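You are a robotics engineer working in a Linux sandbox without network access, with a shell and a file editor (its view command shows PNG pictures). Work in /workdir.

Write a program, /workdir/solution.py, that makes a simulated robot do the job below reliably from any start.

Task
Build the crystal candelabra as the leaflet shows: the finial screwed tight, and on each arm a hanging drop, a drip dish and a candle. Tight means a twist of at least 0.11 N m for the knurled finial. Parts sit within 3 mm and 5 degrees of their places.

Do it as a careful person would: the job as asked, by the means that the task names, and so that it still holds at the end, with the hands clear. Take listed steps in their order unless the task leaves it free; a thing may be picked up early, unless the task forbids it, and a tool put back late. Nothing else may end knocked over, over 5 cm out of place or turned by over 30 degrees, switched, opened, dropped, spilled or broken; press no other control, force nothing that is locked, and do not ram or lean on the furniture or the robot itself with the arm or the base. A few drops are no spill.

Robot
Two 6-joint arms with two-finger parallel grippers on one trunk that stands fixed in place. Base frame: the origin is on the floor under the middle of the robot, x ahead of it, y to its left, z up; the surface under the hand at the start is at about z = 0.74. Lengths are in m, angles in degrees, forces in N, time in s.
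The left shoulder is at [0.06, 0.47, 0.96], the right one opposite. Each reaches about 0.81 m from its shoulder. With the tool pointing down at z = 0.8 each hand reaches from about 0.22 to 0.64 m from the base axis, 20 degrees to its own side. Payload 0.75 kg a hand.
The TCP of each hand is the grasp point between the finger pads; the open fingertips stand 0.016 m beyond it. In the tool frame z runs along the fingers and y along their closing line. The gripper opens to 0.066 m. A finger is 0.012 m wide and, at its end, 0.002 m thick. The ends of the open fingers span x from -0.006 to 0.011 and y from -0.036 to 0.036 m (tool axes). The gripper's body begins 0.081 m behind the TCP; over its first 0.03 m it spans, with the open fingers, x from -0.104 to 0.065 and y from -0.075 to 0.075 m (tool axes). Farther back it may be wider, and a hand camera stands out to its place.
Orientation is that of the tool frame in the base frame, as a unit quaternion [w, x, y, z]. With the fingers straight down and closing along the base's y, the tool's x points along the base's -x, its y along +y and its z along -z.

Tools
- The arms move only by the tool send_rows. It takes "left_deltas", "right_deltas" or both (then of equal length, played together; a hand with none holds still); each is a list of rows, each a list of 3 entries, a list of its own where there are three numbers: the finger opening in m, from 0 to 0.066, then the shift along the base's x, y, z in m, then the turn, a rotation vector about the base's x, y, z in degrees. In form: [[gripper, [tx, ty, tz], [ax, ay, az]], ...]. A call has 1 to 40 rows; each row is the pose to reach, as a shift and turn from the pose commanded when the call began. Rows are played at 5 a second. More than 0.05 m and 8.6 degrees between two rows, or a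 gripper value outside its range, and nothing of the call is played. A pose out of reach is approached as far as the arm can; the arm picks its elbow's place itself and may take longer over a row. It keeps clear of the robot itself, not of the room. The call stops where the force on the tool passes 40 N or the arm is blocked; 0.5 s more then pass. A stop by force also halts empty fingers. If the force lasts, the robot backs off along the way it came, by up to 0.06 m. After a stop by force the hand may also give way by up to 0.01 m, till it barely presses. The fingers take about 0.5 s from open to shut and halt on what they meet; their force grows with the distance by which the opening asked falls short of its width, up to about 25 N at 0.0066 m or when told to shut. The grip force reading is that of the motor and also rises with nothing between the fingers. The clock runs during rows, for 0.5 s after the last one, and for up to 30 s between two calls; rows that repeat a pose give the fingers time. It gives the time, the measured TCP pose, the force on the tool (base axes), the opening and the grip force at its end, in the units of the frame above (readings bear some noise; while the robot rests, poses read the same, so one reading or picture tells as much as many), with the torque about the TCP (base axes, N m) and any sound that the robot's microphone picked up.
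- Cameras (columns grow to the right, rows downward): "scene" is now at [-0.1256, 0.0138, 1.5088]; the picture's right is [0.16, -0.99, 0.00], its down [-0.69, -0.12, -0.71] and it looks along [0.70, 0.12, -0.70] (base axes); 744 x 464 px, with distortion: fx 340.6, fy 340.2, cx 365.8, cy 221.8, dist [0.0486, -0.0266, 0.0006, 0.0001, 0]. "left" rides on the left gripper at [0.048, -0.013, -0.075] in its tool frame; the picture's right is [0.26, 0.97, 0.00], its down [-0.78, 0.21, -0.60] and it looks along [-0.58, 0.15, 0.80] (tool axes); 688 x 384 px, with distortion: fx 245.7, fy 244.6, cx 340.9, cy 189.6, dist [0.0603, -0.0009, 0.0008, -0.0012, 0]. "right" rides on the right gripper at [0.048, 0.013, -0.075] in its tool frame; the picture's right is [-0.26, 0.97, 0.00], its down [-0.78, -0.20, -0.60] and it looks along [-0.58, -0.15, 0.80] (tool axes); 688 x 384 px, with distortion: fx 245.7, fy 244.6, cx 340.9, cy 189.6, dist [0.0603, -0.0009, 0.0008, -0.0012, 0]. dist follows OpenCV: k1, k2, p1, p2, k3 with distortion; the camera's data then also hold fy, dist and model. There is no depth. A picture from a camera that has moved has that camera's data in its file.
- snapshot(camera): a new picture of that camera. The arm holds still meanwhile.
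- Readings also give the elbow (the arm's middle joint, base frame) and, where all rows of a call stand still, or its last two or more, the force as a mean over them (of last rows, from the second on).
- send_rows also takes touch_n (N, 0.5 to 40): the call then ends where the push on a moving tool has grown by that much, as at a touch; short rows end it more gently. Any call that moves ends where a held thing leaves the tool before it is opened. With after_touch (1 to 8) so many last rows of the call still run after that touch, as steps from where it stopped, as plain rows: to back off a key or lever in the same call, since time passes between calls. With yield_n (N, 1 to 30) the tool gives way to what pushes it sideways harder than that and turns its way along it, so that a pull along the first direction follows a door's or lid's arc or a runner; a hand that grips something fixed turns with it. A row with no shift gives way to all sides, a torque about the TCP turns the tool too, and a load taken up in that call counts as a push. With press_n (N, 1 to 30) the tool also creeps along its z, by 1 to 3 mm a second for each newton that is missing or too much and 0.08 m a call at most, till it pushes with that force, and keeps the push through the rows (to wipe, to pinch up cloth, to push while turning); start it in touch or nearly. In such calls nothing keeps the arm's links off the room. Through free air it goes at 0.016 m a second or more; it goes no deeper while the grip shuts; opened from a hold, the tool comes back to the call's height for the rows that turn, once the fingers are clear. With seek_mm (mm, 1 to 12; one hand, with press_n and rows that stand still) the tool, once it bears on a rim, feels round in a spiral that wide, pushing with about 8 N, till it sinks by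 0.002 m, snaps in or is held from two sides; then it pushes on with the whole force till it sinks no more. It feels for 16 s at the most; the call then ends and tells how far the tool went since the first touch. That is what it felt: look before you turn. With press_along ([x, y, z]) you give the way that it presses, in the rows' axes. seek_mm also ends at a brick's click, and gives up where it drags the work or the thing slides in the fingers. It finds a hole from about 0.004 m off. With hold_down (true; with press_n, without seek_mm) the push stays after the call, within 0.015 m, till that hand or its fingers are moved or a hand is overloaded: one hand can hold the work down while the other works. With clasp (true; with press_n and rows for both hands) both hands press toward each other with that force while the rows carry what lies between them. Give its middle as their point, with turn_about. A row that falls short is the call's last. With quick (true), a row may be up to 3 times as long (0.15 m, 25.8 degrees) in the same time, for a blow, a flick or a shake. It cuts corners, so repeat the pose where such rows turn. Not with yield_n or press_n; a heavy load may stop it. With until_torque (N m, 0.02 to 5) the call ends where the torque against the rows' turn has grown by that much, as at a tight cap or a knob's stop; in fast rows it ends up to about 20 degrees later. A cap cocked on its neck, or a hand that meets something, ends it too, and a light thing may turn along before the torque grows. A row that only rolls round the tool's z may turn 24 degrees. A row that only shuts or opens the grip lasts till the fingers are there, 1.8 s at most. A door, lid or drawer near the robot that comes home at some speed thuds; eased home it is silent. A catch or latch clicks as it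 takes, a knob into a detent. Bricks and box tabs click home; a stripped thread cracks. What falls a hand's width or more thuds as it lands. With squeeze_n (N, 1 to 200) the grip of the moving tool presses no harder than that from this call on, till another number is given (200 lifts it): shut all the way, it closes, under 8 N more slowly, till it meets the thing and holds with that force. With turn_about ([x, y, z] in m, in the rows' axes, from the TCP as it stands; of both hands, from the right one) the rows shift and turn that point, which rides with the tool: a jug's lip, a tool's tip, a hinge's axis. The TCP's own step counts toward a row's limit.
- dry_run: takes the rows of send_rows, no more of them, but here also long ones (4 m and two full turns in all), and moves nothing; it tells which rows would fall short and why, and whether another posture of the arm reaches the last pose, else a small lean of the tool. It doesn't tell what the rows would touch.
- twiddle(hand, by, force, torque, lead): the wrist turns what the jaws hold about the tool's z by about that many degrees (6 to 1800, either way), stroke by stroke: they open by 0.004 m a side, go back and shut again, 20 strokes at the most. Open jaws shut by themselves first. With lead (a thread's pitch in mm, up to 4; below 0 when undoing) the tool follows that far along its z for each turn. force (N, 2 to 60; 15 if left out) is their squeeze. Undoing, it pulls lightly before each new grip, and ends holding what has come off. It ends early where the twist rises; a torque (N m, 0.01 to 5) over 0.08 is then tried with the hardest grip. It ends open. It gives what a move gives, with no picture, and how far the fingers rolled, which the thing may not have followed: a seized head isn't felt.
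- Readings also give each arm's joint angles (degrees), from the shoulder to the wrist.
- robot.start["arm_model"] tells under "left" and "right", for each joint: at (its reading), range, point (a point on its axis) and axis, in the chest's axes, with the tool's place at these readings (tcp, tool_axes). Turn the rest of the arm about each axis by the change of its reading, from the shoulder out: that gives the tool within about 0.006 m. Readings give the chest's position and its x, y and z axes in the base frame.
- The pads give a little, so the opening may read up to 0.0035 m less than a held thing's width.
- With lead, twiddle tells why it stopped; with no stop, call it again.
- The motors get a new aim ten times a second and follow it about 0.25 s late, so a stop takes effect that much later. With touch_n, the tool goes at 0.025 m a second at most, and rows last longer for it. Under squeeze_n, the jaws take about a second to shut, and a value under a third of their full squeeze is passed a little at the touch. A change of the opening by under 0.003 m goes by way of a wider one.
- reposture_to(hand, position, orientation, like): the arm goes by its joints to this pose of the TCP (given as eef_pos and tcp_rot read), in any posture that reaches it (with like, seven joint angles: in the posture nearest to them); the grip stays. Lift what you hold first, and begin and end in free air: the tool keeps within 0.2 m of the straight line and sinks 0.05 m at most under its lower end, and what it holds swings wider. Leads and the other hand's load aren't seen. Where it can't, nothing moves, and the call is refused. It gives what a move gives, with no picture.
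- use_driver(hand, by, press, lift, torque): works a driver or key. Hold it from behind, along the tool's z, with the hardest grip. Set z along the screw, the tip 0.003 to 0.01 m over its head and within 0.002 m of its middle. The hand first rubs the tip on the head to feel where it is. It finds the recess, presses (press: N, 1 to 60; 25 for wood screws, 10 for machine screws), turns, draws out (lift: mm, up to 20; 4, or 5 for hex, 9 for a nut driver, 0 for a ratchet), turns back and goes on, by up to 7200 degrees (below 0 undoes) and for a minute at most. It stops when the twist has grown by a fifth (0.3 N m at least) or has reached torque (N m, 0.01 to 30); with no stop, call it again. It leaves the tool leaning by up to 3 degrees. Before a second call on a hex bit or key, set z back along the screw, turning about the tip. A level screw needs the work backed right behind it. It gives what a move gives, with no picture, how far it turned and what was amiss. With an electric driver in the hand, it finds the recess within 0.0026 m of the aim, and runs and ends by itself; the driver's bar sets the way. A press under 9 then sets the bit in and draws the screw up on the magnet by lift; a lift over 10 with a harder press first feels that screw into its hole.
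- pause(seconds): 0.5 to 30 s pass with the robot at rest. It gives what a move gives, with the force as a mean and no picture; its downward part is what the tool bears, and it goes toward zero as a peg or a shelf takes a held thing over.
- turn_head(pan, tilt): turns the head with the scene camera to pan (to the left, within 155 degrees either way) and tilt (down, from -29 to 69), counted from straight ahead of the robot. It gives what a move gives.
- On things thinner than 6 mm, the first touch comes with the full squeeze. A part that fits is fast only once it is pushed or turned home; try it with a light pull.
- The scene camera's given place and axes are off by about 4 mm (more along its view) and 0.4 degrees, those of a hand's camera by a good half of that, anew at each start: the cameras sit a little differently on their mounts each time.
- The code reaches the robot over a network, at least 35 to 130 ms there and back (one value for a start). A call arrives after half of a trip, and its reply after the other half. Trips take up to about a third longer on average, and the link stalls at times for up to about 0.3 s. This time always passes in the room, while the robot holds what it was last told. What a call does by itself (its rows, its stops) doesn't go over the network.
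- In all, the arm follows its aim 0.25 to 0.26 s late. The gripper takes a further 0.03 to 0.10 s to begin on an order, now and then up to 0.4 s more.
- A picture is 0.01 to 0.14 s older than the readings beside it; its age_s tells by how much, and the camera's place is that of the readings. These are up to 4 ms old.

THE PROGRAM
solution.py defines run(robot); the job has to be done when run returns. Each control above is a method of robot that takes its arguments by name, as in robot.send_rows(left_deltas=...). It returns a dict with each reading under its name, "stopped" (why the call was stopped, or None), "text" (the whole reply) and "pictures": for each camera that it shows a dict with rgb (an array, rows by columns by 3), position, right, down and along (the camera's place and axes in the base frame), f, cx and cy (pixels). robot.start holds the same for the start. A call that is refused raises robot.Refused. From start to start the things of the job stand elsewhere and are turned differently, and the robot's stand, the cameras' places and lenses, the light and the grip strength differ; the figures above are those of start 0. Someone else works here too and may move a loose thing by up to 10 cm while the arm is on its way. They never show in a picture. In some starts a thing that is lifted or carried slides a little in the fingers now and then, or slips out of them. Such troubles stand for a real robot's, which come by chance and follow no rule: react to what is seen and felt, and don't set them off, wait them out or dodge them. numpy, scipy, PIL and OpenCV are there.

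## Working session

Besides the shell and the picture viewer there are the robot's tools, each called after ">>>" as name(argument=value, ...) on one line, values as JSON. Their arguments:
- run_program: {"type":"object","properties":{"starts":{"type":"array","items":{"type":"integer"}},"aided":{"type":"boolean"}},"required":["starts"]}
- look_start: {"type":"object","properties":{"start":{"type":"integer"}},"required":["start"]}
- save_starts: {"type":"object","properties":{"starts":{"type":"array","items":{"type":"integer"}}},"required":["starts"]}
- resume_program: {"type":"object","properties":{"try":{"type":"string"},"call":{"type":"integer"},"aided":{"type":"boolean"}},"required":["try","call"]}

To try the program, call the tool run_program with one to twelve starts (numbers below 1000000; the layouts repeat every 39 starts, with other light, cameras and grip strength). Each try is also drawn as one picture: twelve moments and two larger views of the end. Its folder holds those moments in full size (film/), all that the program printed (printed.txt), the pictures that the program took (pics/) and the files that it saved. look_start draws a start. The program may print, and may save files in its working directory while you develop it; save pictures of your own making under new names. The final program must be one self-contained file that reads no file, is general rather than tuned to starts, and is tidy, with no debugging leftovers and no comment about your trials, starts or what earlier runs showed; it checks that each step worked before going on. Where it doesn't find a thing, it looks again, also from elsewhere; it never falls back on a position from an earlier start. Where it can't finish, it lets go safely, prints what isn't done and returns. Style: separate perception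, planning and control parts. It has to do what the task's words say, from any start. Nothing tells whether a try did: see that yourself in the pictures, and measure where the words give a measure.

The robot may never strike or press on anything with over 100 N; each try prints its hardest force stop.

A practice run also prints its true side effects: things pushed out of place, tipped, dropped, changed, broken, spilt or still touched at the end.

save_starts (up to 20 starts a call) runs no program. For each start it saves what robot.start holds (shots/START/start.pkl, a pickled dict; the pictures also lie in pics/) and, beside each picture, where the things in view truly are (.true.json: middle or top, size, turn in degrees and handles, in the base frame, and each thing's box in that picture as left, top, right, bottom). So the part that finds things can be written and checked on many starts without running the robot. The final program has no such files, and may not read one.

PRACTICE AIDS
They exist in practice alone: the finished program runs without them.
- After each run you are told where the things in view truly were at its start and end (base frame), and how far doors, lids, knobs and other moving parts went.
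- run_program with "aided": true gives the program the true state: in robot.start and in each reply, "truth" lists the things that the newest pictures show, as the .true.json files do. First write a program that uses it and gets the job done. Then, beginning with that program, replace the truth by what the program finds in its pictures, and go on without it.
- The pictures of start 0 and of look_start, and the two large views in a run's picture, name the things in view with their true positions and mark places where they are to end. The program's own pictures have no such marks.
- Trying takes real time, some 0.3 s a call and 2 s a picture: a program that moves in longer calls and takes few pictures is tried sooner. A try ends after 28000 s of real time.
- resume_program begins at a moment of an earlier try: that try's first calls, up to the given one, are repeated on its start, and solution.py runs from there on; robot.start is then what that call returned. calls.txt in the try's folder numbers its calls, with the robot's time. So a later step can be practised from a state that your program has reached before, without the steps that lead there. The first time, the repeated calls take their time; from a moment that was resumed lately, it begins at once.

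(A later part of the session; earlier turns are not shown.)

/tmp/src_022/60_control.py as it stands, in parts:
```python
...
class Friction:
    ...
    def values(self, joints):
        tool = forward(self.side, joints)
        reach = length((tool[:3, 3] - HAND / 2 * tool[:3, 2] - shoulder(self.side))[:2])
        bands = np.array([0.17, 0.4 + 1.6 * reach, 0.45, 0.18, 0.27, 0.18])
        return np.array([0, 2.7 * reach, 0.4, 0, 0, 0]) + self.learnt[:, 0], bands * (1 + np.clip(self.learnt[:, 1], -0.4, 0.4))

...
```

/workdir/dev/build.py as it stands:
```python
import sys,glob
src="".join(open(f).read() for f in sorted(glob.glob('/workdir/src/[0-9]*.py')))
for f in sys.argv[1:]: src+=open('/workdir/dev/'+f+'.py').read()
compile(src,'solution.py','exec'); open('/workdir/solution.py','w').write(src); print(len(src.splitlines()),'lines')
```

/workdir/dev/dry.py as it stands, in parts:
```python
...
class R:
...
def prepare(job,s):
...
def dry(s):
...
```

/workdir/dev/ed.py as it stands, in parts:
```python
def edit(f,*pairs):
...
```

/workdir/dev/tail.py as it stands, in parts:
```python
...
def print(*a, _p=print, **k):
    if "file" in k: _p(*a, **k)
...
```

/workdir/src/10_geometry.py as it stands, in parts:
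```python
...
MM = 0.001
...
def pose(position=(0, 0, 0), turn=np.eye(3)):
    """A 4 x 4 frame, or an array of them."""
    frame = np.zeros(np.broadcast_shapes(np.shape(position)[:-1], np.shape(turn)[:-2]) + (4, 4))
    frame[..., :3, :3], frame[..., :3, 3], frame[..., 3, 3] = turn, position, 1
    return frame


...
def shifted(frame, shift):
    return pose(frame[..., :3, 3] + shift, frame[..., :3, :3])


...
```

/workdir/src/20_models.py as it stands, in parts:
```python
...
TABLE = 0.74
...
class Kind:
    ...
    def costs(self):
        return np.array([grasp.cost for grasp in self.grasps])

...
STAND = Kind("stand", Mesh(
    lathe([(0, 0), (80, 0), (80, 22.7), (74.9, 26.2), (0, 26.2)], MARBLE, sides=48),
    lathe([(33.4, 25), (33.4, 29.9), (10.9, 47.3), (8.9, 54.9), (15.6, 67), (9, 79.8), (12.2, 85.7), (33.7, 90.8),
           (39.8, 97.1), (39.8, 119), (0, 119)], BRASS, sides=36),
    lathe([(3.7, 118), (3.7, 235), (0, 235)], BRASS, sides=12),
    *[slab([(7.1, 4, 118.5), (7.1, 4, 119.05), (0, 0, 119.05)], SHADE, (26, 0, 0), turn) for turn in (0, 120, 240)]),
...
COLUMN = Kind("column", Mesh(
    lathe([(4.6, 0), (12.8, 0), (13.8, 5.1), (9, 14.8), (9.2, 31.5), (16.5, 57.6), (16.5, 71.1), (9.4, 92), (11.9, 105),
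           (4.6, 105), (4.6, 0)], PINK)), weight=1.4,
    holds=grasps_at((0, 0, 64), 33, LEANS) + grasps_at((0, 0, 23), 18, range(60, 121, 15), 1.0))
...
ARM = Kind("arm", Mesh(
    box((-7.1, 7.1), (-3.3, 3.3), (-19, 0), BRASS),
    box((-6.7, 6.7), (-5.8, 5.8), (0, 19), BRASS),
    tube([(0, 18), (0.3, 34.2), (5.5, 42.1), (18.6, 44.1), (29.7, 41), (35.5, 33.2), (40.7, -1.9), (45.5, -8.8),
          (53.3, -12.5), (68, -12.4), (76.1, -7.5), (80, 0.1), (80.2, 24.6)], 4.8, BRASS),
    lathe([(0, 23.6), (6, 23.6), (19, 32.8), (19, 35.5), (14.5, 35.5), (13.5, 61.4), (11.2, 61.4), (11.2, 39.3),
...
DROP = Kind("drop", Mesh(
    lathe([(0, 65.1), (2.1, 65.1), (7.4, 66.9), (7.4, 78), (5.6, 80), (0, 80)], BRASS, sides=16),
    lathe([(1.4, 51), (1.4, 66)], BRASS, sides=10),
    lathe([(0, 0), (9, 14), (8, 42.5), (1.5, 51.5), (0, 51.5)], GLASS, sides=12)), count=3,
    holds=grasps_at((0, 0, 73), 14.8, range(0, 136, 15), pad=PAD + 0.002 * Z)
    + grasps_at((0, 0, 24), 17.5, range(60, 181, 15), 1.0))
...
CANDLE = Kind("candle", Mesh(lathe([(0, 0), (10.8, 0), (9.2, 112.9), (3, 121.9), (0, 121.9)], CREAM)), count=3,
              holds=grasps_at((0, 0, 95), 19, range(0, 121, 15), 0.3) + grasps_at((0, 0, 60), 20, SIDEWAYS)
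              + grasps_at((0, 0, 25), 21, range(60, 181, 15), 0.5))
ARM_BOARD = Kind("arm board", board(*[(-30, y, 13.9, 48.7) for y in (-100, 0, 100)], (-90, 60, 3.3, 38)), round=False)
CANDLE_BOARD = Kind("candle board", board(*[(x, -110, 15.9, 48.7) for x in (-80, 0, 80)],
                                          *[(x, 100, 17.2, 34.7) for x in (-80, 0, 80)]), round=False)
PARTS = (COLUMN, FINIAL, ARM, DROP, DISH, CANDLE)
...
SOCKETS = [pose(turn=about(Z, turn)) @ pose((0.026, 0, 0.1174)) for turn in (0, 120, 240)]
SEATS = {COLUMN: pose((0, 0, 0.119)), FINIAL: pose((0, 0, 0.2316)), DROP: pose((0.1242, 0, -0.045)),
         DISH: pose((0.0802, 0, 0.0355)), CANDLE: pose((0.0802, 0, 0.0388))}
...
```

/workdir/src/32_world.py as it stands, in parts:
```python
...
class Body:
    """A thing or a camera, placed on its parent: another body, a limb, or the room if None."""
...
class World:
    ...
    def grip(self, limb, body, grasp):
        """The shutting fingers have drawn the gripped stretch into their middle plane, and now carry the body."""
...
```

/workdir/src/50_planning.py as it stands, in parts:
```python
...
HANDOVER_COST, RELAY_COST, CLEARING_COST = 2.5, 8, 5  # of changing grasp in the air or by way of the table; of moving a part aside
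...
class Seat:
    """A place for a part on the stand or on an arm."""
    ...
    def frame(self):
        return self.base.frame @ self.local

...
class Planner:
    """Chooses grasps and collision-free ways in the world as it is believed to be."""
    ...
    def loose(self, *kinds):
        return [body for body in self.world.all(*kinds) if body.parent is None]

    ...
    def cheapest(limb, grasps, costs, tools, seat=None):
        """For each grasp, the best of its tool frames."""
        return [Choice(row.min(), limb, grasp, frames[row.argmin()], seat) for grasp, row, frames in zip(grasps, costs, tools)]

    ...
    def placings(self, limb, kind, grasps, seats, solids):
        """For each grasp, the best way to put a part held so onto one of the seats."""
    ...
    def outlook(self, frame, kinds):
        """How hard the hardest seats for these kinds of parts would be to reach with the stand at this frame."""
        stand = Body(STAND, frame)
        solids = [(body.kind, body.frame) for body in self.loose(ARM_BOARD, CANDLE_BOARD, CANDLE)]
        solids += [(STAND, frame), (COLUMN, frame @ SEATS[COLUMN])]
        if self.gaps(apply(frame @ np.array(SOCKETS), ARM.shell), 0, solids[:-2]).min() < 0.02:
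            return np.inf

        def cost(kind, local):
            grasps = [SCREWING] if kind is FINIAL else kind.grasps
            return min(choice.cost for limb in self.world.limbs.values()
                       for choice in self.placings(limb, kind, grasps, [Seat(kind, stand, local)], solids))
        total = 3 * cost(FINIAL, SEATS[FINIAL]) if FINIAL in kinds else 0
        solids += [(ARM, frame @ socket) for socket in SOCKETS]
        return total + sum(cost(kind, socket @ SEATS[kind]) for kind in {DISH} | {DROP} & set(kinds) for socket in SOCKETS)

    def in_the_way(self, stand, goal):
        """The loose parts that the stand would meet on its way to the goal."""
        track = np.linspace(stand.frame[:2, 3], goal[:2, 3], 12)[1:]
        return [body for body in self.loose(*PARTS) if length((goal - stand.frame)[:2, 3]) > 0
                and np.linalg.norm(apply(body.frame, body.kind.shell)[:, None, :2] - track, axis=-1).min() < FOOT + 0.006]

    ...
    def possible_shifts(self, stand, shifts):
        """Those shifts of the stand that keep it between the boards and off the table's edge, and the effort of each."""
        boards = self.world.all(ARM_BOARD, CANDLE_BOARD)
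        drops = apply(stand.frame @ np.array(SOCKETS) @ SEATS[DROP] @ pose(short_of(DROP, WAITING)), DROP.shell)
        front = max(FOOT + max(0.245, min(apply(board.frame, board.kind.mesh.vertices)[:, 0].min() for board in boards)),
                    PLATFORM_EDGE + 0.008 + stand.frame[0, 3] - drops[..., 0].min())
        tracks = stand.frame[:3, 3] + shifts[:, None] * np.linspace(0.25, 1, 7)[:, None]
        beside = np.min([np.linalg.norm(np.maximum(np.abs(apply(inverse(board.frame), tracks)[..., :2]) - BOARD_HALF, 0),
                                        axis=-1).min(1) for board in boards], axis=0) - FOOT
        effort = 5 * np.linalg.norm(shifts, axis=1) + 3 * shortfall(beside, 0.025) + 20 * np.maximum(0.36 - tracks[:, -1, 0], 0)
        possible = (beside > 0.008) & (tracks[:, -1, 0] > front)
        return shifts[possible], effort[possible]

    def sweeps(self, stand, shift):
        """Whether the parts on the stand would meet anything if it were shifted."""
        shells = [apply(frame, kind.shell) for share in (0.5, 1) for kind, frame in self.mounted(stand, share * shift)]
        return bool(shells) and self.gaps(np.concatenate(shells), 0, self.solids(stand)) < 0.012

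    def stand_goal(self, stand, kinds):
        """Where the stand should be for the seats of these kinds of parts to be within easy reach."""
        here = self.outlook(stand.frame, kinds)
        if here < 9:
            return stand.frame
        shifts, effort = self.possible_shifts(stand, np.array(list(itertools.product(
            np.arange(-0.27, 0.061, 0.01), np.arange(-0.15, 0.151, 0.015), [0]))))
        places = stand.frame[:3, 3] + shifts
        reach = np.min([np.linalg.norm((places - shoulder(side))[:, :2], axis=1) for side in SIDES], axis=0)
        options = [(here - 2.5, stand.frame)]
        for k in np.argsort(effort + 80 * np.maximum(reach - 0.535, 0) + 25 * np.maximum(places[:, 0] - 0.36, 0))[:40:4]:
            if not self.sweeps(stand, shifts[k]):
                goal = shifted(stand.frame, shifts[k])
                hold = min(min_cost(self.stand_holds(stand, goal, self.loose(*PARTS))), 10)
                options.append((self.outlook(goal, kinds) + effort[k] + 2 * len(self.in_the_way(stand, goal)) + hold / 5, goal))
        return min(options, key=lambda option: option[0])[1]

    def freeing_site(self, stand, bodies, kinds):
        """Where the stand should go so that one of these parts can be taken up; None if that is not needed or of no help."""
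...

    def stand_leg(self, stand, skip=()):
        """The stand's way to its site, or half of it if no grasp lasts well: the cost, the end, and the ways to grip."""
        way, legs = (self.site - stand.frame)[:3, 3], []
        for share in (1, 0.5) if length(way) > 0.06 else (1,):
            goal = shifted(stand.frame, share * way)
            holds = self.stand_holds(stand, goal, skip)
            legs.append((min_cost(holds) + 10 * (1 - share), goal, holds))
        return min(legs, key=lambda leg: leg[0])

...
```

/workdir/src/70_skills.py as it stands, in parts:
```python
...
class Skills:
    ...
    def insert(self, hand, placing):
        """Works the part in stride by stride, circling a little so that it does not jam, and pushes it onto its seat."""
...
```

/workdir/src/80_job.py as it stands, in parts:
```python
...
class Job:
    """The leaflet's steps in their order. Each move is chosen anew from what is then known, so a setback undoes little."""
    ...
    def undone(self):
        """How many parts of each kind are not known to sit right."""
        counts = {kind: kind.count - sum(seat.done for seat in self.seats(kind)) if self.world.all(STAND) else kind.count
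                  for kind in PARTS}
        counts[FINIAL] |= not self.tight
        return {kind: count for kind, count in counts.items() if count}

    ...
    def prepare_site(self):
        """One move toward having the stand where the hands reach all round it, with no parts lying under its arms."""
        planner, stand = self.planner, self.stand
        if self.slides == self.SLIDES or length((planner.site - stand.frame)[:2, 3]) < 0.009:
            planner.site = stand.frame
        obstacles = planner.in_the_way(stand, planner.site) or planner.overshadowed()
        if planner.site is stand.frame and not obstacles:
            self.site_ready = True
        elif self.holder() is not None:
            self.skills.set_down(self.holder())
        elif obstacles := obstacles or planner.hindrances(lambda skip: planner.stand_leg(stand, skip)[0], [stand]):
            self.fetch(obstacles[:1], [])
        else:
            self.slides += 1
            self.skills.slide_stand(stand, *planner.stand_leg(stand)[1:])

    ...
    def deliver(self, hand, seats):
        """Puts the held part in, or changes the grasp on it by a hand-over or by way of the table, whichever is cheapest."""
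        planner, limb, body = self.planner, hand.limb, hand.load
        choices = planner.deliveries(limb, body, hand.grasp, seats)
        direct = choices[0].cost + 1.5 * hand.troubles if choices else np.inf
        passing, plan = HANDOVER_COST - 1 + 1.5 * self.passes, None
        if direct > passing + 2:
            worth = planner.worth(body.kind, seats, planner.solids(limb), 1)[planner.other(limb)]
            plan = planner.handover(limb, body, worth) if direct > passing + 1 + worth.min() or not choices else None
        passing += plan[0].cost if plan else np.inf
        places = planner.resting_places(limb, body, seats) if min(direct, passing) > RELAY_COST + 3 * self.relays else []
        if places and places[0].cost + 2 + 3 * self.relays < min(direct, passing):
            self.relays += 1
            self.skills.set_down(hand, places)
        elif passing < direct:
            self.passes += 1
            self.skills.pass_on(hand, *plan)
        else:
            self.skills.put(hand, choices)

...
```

```bash
cd /workdir; export OMP_NUM_THREADS=1 OPENBLAS_NUM_THREADS=1; cat > /tmp/s9.py <<'E'
import sys; sys.argv=['x']; sys.path.insert(0,'/workdir/dev')
exec(open('/workdir/dev/dry.py').read().split("if __name__")[0])
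import builtins
REC=R()
for s in (9,):
    job=Job(None); prepare(job,s); P=job.planner; st=job.stand
    for xy in ((507,104),(480,111),(452.4,118.9),(440,122),(425,126),(410,130),(397,134),(380,134)):
        F=pose((xy[0]*MM,xy[1]*MM,TABLE),st.frame[:3,:3])
        stand=Body(STAND,F)
        solids = [(body.kind, body.frame) for body in P.loose(ARM_BOARD, CANDLE_BOARD, CANDLE)]+[(STAND,F),(COLUMN,F@SEATS[COLUMN])]+[(ARM,F@k) for k in SOCKETS]
        out=[]
        for k in SOCKETS:
            for limb in P.world.limbs.values():
                C=P.placings(limb,DROP,DROP.grasps,[Seat(DROP,stand,k@SEATS[DROP])],solids)
                c=np.array([x.cost for x in C]); out.append(f"{limb.side[0]}{c.min():.1f}/n{np.isfinite(c).sum()}")
        builtins.print(xy,round(P.outlook(F,job.undone()),1),out)
E
timeout 560 python /tmp/s9.py; cat /tmp/d1.txt /tmp/d2.txt | cut -c1-200
```

```text
(507, 104) inf ['l1.1/n15', 'r0.8/n20', 'linf/n0', 'rinf/n0', 'l0.7/n18', 'rinf/n0']
(480, 111) inf ['l0.8/n17', 'r0.8/n19', 'linf/n0', 'rinf/n0', 'l0.7/n18', 'rinf/n0']
(452.4, 118.9) 8.0 ['l0.7/n14', 'r0.8/n17', 'l3.2/n1', 'rinf/n0', 'l0.7/n18', 'rinf/n0']
(440, 122) 4.7 ['l0.7/n12', 'r0.8/n17', 'l1.6/n4', 'rinf/n0', 'l0.7/n18', 'rinf/n0']
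(425, 126) 4.1 ['l0.7/n12', 'r0.7/n17', 'l1.4/n5', 'rinf/n0', 'l0.7/n17', 'rinf/n0']
(410, 130) 4.0 ['l0.7/n12', 'r0.7/n17', 'l1.3/n5', 'rinf/n0', 'l0.7/n17', 'rinf/n0']
(397, 134) 3.9 ['l0.7/n10', 'r0.7/n19', 'l1.3/n11', 'rinf/n0', 'l0.7/n17', 'rinf/n0']
(380, 134) 3.6 ['l0.7/n10', 'r0.7/n18', 'l1.0/n11', 'r5.4/n1', 'l0.7/n16', 'rinf/n0']
9 Setback('the next step failed too often') missing [] calls 1247 rows 10043 pass 49 down 8 slide 1 nowit 0 noroute 0 tight 0 cpu350 ['the next step failed too']
35 ok missing [] calls 638 rows 5700 pass 4 down 0 slide 1 nowit 0 noroute 0 tight 0 cpu66 []
29 ok missing [] calls 688 rows 6003 pass 6 down 1 slide 1 nowit 0 noroute 0 tight 1 cpu58 []
0 ok missing [] calls 646 rows 5869 pass 4 down 0 slide 1 nowit 0 noroute 0 tight 0 cpu60 []
1 ok missing [] calls 626 rows 5505 pass 5 down 0 slide 0 nowit 0 noroute 0 tight 0 cpu60 []
2 ok missing [] calls 613 rows 5555 pass 3 down 0 slide 0 nowit 0 noroute 0 tight 1 cpu78 []
3 ok missing [] calls 624 rows 5777 pass 2 down 1 slide 0 nowit 0 noroute 0 tight 0 cpu63 []
4 ok missing [] calls 637 rows 5640 pass 4 down 0 slide 1 nowit 0 noroute 0 tight 0 cpu53 []
5 ok missing [] calls 627 rows 5648 pass 4 down 0 slide 0 nowit 0 noroute 0 tight 0 cpu64 []
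16 ok missing [] calls 676 rows 5938 pass 3 down 2 slide 1 nowit 0 noroute 0 tight 0 cpu104 []
18 ok missing [] calls 597 rows 5452 pass 2 down 0 slide 0 nowit 0 noroute 0 tight 1 cpu53 []
19 ok missing [] calls 569 rows 5291 pass 0 down 0 slide 0 nowit 0 noroute 0 tight 1 cpu46 []
20 ok missing [] calls 670 rows 5930 pass 4 down 1 slide 1 nowit 0 noroute 0 tight 1 cpu67 []
21 ok missing [] calls 625 rows 5587 pass 2 down 1 slide 1 nowit 0 noroute 0 tight 0 cpu69 []
22 ok missing [] calls 653 rows 6050 pass 4 down 1 slide 0 nowit 0 noroute 0 tight 2 cpu93 []
23 ok missing [] calls 620 rows 5541 pass 3 down 0 slide 1 nowit 0 noroute 0 tight 0 cpu67 []
24 ok missing [] calls 624 rows 5473 pass 3 down 0 slide 1 nowit 0 noroute 0 tight 0 cpu61 []
25 ok missing [] calls 636 rows 5628 pass 4 down 0 slide 1 nowit 0 noroute 0 tight 0 cpu63 []
26 ok missing [] calls 629 rows 5685 pass 3 down 0 slide 1 nowit 0 noroute 0 tight 1 cpu75 []
27 ok missing [] calls 635 rows 5604 pass 2 down 1 slide 1 nowit 0 noroute 0 tight 0 cpu66 []
28 ok missing [] calls 632 rows 5625 pass 5 down 0 slide 0 nowit 0 noroute 0 tight 0 cpu46 []
```

```bash
cd /workdir; export OMP_NUM_THREADS=1 OPENBLAS_NUM_THREADS=1
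python - <<'E'
import sys; sys.path.insert(0,'dev')
from ed import edit
edit('src/50_planning.py',
('''        """How hard the hardest seats for these kinds of parts would be to reach with the stand at this frame."""
''','''        """How hard the hardest seats for these kinds of parts would be to reach with the stand at this frame.
        A seat that only one or two grasps reach counts as very hard."""
'''),
('''            return min(choice.cost for limb in self.world.limbs.values()
                       for choice in self.placings(limb, kind, grasps, [Seat(kind, stand, local)], solids))
''','''            costs = np.sort([choice.cost for limb in self.world.limbs.values()
                             for choice in self.placings(limb, kind, grasps, [Seat(kind, stand, local)], solids)])
            return np.minimum(costs[:min(3, len(grasps))], costs[0] + 9).mean()
'''),
('''        possible = (beside > 0.008) & (tracks[:, -1, 0] > front)
''','''        possible = (beside > 0.008) & (tracks[:, -1, 0] > front) & (np.linalg.norm(shifts, axis=1) > 0.019)
'''),
('''    def stand_goal(self, stand, kinds):
        """Where the stand should be for the seats of these kinds of parts to be within easy reach."""
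        here = self.outlook(stand.frame, kinds)
''','''    def stand_goal(self, stand, kinds, may_stay=True):
        """Where the stand should be for the seats of these kinds of parts to be within easy reach."""
        here = self.outlook(stand.frame, kinds) if may_stay else np.inf
'''))
edit('src/80_job.py',
('''        """Puts the held part in, or changes the grasp on it by a hand-over or by way of the table, whichever is cheapest."""
''','''        """Puts the held part in, or changes the grasp on it by a hand-over or by way of the table, whichever is cheapest.
        If none of these leads anywhere, the stand has to come nearer."""
'''),
('''        if places and places[0].cost + 2 + 3 * self.relays < min(direct, passing):
            self.relays += 1
''','''        relaying = places[0].cost + 2 + 3 * self.relays if places else np.inf
        if 2 * RELAY_COST < min(direct, passing, relaying) and self.relays + self.passes > 1 and self.slides < self.SLIDES:
            planner.site = planner.stand_goal(self.stand, self.undone(), may_stay=False)
            self.site_ready = planner.site is self.stand.frame
        if not self.site_ready:
            self.relays = 0
        elif relaying < min(direct, passing):
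            self.relays += 1
'''))
E
sed -n '/def deliver/,/def settle/p' src/80_job.py; cat /tmp/d1.txt /tmp/d2.txt | cut -c1-200 | awk '{print $1,$2,$6,$10,$12,$14}' | tr '\n' ';'
```

```text
    def deliver(self, hand, seats):
        """Puts the held part in, or changes the grasp on it by a hand-over or by way of the table, whichever is cheapest.
        If none of these leads anywhere, the stand has to come nearer."""
        planner, limb, body = self.planner, hand.limb, hand.load
        choices = planner.deliveries(limb, body, hand.grasp, seats)
        direct = choices[0].cost + 1.5 * hand.troubles if choices else np.inf
        passing, plan = HANDOVER_COST - 1 + 1.5 * self.passes, None
        if direct > passing + 2:
            worth = planner.worth(body.kind, seats, planner.solids(limb), 1)[planner.other(limb)]
            plan = planner.handover(limb, body, worth) if direct > passing + 1 + worth.min() or not choices else None
        passing += plan[0].cost if plan else np.inf
        places = planner.resting_places(limb, body, seats) if min(direct, passing) > RELAY_COST + 3 * self.relays else []
        relaying = places[0].cost + 2 + 3 * self.relays if places else np.inf
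        if 2 * RELAY_COST < min(direct, passing, relaying) and self.relays + self.passes > 1 and self.slides < self.SLIDES:
            planner.site = planner.stand_goal(self.stand, self.undone(), may_stay=False)
            self.site_ready = planner.site is self.stand.frame
        if not self.site_ready:
            self.relays = 0
        elif relaying < min(direct, passing):
            self.relays += 1
            self.skills.set_down(hand, places)
        elif passing < direct:
            self.passes += 1
            self.skills.pass_on(hand, *plan)
        else:
            self.skills.put(hand, choices)

    def settle(self, seat):
9 Setback('the too calls rows pass;35 ok 638 4 0 1;29 ok 688 6 1 1;0 ok 646 4 0 1;1 ok 626 5 0 0;2 ok 613 3 0 0;3 ok 624 2 1 0;4 ok 637 4 0 1;5 ok 627 4 0 0;16 ok 676 3 2 1;18 ok 597 2 0 0;19 ok 569 0 0 0;20 ok 670 4 1 1;21 ok 625 2 1 1;22 ok 653 4 1 0;23 ok 620 3 0 1;24 ok 624 3 0 1;25 ok 636 4 0 1;26 ok 629 3 0 1;27 ok 635 2 1 1;28 ok 632 5 0 0;30 ok 625 2 1 1;
```

```bash
cd /workdir; export OMP_NUM_THREADS=1 OPENBLAS_NUM_THREADS=1; kill -- -$(cat /tmp/bash_jobs.1000/81cb43807665/pid); sleep 1
cat > /tmp/f9.py <<'E'
import sys; sys.argv=['x','-v']; sys.path.insert(0,'/workdir/dev')
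exec(open('/workdir/dev/dry.py').read().split("if __name__")[0])
_sg=Planner.stand_goal
def sg(p,stand,kinds,may_stay=True):
    if may_stay and stand.frame[0,3]<0.46: return stand.frame
    return _sg(p,stand,kinds,may_stay)
Planner.stand_goal=sg
dry(9)
E
(timeout 500 python /tmp/f9.py > /tmp/d9.txt 2>&1 & timeout 500 python dev/dry.py 9 16 > /tmp/d1.txt 2>&1; wait); cat /tmp/d1.txt; grep -v "slide err\|  grip\|  look\|WATCH\|press err\|inspect\|  roll\|haul\|witness\|insert\|leave\|close_in" /tmp/d9.txt | cut -c1-200 | sed -n '36,70p;$p'
```

```text
9 ok missing [] calls 676 rows 5999 pass 4 down 1 slide 2 nowit 0 noroute 0 tight 1 cpu94 []
16 ok missing [] calls 676 rows 5938 pass 3 down 2 slide 1 nowit 0 noroute 0 tight 0 cpu68 []
[369] > hang left drop13 cpu51
[377]   seated? drop13 [0.0, 0.0, 0.0] lean 0.0 misses 0 True
[377] > take ['drop17']  cpu51
[386] > pass_on right <left c17.5 w18 h0.0 lean165 tool92 at[0.353, -0.177, 1.016]>  cpu67
[400] > pass_on left <right c16.4 w15 h0.0 lean15 tool90 at[0.372, 0.058, 1.018]>  cpu76
[415] stand at [452.4, 118.9] goal [382.4, 133.9]
[415] > set_down right cpu89
[423] > slide_stand stan7   cpu90
[423] SETBACK no arm finds a free way there
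[423] > slide_stand stan7   cpu91
[423] SETBACK no arm finds a free way there
[423] > slide_stand stan7   cpu91
[423] SETBACK no arm finds a free way there
[423] > slide_stand stan7   cpu91
[423] SETBACK no arm finds a free way there
[423] > slide_stand stan7   cpu92
[423] SETBACK no arm finds a free way there
[423] > slide_stand stan7   cpu92
[423] SETBACK no arm finds a free way there
[423] > slide_stand stan7   cpu92
[423] SETBACK no arm finds a free way there
[423] > examine drop17 cpu92
[429] > take ['drop17']  cpu92
[437] > set_down right <rest c16.2 at[0.361, -0.181, 0.774]> cpu100
[445] > examine drop17 cpu100
[451] > take ['drop17']  cpu100
[460] > pass_on right <left c17.5 w18 h0.0 lean90 tool90 at[0.36, 0.108, 1.008]>  cpu105
[475] > pass_on left <right c16.2 w15 h0.0 lean90 tool90 at[0.36, 0.09, 1.049]>  cpu110
[489] > set_down right <rest c15.7 at[0.394, -0.082, 0.76]> cpu115
[498] > examine drop17 cpu116
[504] > take ['drop17']  cpu116
[512] > pass_on right <left c17.5 w18 h0.0 lean75 tool88 at[0.349, 0.105, 1.016]>  cpu121
[526] > pass_on left <right c16.4 w15 h0.0 lean105 tool90 at[0.372, -0.101, 1.046]>  cpu127
[540] > pass_on right <left c17.3 w18 h0.0 lean75 tool90 at[0.355, -0.096, 1.009]>  cpu133
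[555] > pass_on left <right c16.2 w15 h0.0 lean105 tool90 at[0.372, -0.101, 1.046]>  cpu138
9 Setback('the next step failed too often') missing [] calls 1109 rows 9055 pass 40 down 8 slide 8 nowit 0 noroute 0 tight 0 cpu287 ['no arm finds a free way ', 'no arm finds a free way ', 'no arm fin
```

```bash
cd /workdir; export OMP_NUM_THREADS=1 OPENBLAS_NUM_THREADS=1
python - <<'E'
import sys; sys.path.insert(0,'dev')
from ed import edit
edit('src/50_planning.py',
(('''        for k in np.argsort(effort + 80''','''        return min(options, key=lambda option: option[0])[1]

    def freeing_site'''),
'''        for k in np.argsort(effort + 80 * np.maximum(reach - 0.535, 0) + 25 * np.maximum(places[:, 0] - 0.36, 0))[::4]:
            goal = shifted(stand.frame, shifts[k])
            hold = np.inf if self.sweeps(stand, shifts[k]) else self.stand_leg(stand, goal, self.loose(*PARTS))[0]
            if np.isfinite(hold):
                options.append((self.outlook(goal, kinds) + effort[k] + 2 * len(self.in_the_way(stand, goal)) + hold / 5, goal))
            if len(options) > 10:
                break
'''),
('''    def stand_leg(self, stand, skip=()):
        """The stand's way to its site, or half of it if no grasp lasts well: the cost, the end, and the ways to grip."""
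        way, legs = (self.site - stand.frame)[:3, 3], []
''','''    def stand_leg(self, stand, site, skip=()):
        """The stand's way to a site, or half of it if no grasp lasts well: the cost, the end, and the ways to grip."""
        way, legs = (site - stand.frame)[:3, 3], []
'''))
edit('src/80_job.py',
('''planner.stand_leg(stand, skip)[0]''','''planner.stand_leg(stand, planner.site, skip)[0]'''),
('''*planner.stand_leg(stand)[1:]''','''*planner.stand_leg(stand, planner.site)[1:]'''))
E
cat dev/ed.py; sed -n '/def stand_goal/,/def freeing_site/p' src/50_planning.py
```

```text
def edit(f,*pairs):
    f='/workdir/'+f; s=open(f).read()
    for a,b in pairs:
        if isinstance(a,tuple):
            i=s.index(a[0]); j=s.index(a[1],i) if a[1] else len(s); s=s[:i]+b+s[j:]
        else:
            assert s.count(a)==1,(f,a,s.count(a)); s=s.replace(a,b)
    open(f,'w').write(s)
    def stand_goal(self, stand, kinds, may_stay=True):
        """Where the stand should be for the seats of these kinds of parts to be within easy reach."""
        here = self.outlook(stand.frame, kinds) if may_stay else np.inf
        if here < 9:
            return stand.frame
        shifts, effort = self.possible_shifts(stand, np.array(list(itertools.product(
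            np.arange(-0.27, 0.061, 0.01), np.arange(-0.15, 0.151, 0.015), [0]))))
        places = stand.frame[:3, 3] + shifts
        reach = np.min([np.linalg.norm((places - shoulder(side))[:, :2], axis=1) for side in SIDES], axis=0)
        options = [(here - 2.5, stand.frame)]
        for k in np.argsort(effort + 80 * np.maximum(reach - 0.535, 0) + 25 * np.maximum(places[:, 0] - 0.36, 0))[::4]:
            goal = shifted(stand.frame, shifts[k])
            hold = np.inf if self.sweeps(stand, shifts[k]) else self.stand_leg(stand, goal, self.loose(*PARTS))[0]
            if np.isfinite(hold):
                options.append((self.outlook(goal, kinds) + effort[k] + 2 * len(self.in_the_way(stand, goal)) + hold / 5, goal))
            if len(options) > 10:
                break
        return min(options, key=lambda option: option[0])[1]

    def freeing_site(self, stand, bodies, kinds):
```

```bash
cd /workdir; export OMP_NUM_THREADS=1 OPENBLAS_NUM_THREADS=1
(timeout 400 python /tmp/f9.py > /tmp/d9.txt 2>&1 & timeout 400 python dev/dry.py 9 16 > /tmp/d1.txt 2>&1; wait); cat /tmp/d1.txt; grep -v "slide err\|  grip\|  look\|WATCH\|press err\|inspect\|  roll\|haul\|witness\|insert\|leave\|close_in" /tmp/d9.txt | cut -c1-200 | sed -n '38,60p;$p'
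```

```text
9 ok missing [] calls 676 rows 5999 pass 4 down 1 slide 2 nowit 0 noroute 0 tight 1 cpu105 []
16 ok missing [] calls 676 rows 5938 pass 3 down 2 slide 1 nowit 0 noroute 0 tight 0 cpu85 []
[377] > take ['drop17']  cpu53
[386] > pass_on right <left c17.5 w18 h0.0 lean165 tool92 at[0.353, -0.177, 1.016]>  cpu70
[400] > pass_on left <right c16.4 w15 h0.0 lean15 tool90 at[0.372, 0.058, 1.018]>  cpu80
[415] stand at [452.4, 118.9] goal [422.4, 148.9]
[415] > set_down right cpu99
[423] > slide_stand stan7   cpu101
[438] > examine drop17 cpu104
[444] > take ['drop17']  cpu105
[452] > pass_on right <left c3.8 w18 h0.0 lean75 tool43 at[0.452, -0.089, 0.925]>  cpu105
[466] > put left <left c2.3 w18 h0.0 lean75 tool74 at[0.572, 0.121, 0.837]> cpu106
[480] > hang left drop17 cpu108
[488]   seated? drop17 [0.0, 0.0, 0.0] lean 0.0 misses 0 True
[488] > examine dish10 cpu109
[496] > examine dish14 cpu109
[504] > examine dish18 cpu112
[511] > take ['dish10', 'dish14', 'dish18']  cpu114
[520] > put left <left c0.2 w54 h0.0 lean15 tool16 at[0.355, 0.064, 0.908]> cpu115
[539]   seated? dish10 [0.0, 0.0, 0.0] lean 0.0 misses 0 True
[539] > take ['dish14', 'dish18']  cpu119
[548] > pass_on right <left c2.3 w54 h0.0 lean90 tool45 at[0.36, -0.099, 0.94]>  cpu120
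[562] > put left <left c1.1 w54 h0.0 lean90 tool92 at[0.395, 0.256, 0.903]> cpu120
[581]   seated? dish18 [0.0, 0.0, 0.0] lean 0.0 misses 0 True
[581] > take ['dish14']  cpu124
9 ok missing [] calls 746 rows 6634 pass 7 down 2 slide 2 nowit 0 noroute 0 tight 0 cpu145 []
```

```bash
cd /workdir; export OMP_NUM_THREADS=1 OPENBLAS_NUM_THREADS=1
(python dev/dry.py 35 29 0 1 2 3 4 5 6 7 8 10 11 12 13 14 15 17 > /tmp/d1.txt 2>&1 & python dev/dry.py 38 37 36 34 33 32 31 30 28 27 26 25 24 23 22 21 20 19 18 > /tmp/d2.txt 2>&1; wait); cat /tmp/d1.txt /tmp/d2.txt | cut -c1-250
```

```text
Still running in the background as job /tmp/bash_jobs.1000/983f3a0ec28a (pid 13123).
```

```bash
cat /tmp/d1.txt /tmp/d2.txt | cut -c1-200; ls /tmp/bash_jobs.1000/983f3a0ec28a/
```

```text
35 ok missing [] calls 638 rows 5700 pass 4 down 0 slide 1 nowit 0 noroute 0 tight 0 cpu85 []
29 ok missing [] calls 688 rows 6003 pass 6 down 1 slide 1 nowit 0 noroute 0 tight 1 cpu66 []
0 ok missing [] calls 620 rows 5623 pass 3 down 0 slide 1 nowit 0 noroute 0 tight 0 cpu61 []
1 ok missing [] calls 626 rows 5505 pass 5 down 0 slide 0 nowit 0 noroute 0 tight 0 cpu61 []
2 ok missing [] calls 613 rows 5555 pass 3 down 0 slide 0 nowit 0 noroute 0 tight 1 cpu77 []
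3 ok missing [] calls 640 rows 5721 pass 4 down 0 slide 1 nowit 0 noroute 0 tight 0 cpu64 []
4 ok missing [] calls 638 rows 5604 pass 4 down 0 slide 1 nowit 0 noroute 0 tight 0 cpu52 []
5 ok missing [] calls 627 rows 5648 pass 4 down 0 slide 0 nowit 0 noroute 0 tight 0 cpu70 []
6 ok missing [] calls 655 rows 5911 pass 3 down 1 slide 1 nowit 0 noroute 0 tight 1 cpu66 []
7 ok missing [] calls 599 rows 5318 pass 3 down 0 slide 0 nowit 0 noroute 0 tight 0 cpu49 []
8 ok missing [] calls 685 rows 5973 pass 5 down 1 slide 1 nowit 0 noroute 0 tight 0 cpu59 []
10 ok missing [] calls 595 rows 5405 pass 2 down 0 slide 0 nowit 0 noroute 0 tight 0 cpu48 []
11 ok missing [] calls 609 rows 5286 pass 2 down 0 slide 1 nowit 0 noroute 0 tight 0 cpu46 []
12 ok missing [] calls 658 rows 5840 pass 5 down 1 slide 0 nowit 0 noroute 0 tight 1 cpu51 []
13 ok missing [] calls 631 rows 5590 pass 4 down 0 slide 1 nowit 0 noroute 0 tight 0 cpu66 []
14 ok missing [] calls 663 rows 5900 pass 4 down 2 slide 0 nowit 0 noroute 0 tight 2 cpu58 []
15 ok missing [] calls 635 rows 5738 pass 5 down 0 slide 0 nowit 0 noroute 0 tight 0 cpu57 []
17 ok missing [] calls 600 rows 5412 pass 1 down 0 slide 1 nowit 0 noroute 0 tight 1 cpu50 []
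38 ok missing [] calls 634 rows 5615 pass 2 down 1 slide 1 nowit 0 noroute 0 tight 1 cpu84 []
37 ok missing [] calls 591 rows 5269 pass 2 down 0 slide 0 nowit 0 noroute 0 tight 2 cpu47 []
36 ok missing [] calls 628 rows 5637 pass 3 down 0 slide 1 nowit 0 noroute 0 tight 2 cpu70 []
34 ok missing [] calls 592 rows 5367 pass 2 down 0 slide 0 nowit 0 noroute 0 tight 0 cpu53 []
33 ok missing [] calls 627 rows 5615 pass 3 down 0 slide 1 nowit 0 noroute 0 tight 1 cpu61 []
32 ok missing [] calls 638 rows 5687 pass 5 down 0 slide 0 nowit 0 noroute 0 tight 2 cpu74 []
31 ok missing [] calls 642 rows 5891 pass 5 down 0 slide 0 nowit 0 noroute 0 tight 1 cpu89 []
30 ok missing [] calls 625 rows 5521 pass 2 down 1 slide 1 nowit 0 noroute 0 tight 0 cpu66 []
28 ok missing [] calls 632 rows 5625 pass 5 down 0 slide 0 nowit 0 noroute 0 tight 0 cpu54 []
27 ok missing [] calls 635 rows 5604 pass 2 down 1 slide 1 nowit 0 noroute 0 tight 0 cpu58 []
26 ok missing [] calls 629 rows 5685 pass 3 down 0 slide 1 nowit 0 noroute 0 tight 1 cpu59 []
25 ok missing [] calls 636 rows 5628 pass 4 down 0 slide 1 nowit 0 noroute 0 tight 0 cpu52 []
24 ok missing [] calls 627 rows 5605 pass 3 down 0 slide 1 nowit 0 noroute 0 tight 0 cpu53 []
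23 ok missing [] calls 620 rows 5541 pass 3 down 0 slide 1 nowit 0 noroute 0 tight 0 cpu59 []
22 ok missing [] calls 653 rows 6050 pass 4 down 1 slide 0 nowit 0 noroute 0 tight 2 cpu91 []
21 ok missing [] calls 641 rows 5722 pass 3 down 1 slide 1 nowit 0 noroute 0 tight 0 cpu50 []
20 ok missing [] calls 670 rows 5930 pass 4 down 1 slide 1 nowit 0 noroute 0 tight 1 cpu59 []
19 ok missing [] calls 569 rows 5291 pass 0 down 0 slide 0 nowit 0 noroute 0 tight 1 cpu46 []
18 ok missing [] calls 597 rows 5452 pass 2 down 0 slide 0 nowit 0 noroute 0 tight 1 cpu47 []
pid
rc
stderr
stdout
waiter
```

```bash
cd /workdir; cp -r src backup/src_025; python dev/build.py tail x3; cat dev/x3.py
```

```text
3217 lines
```

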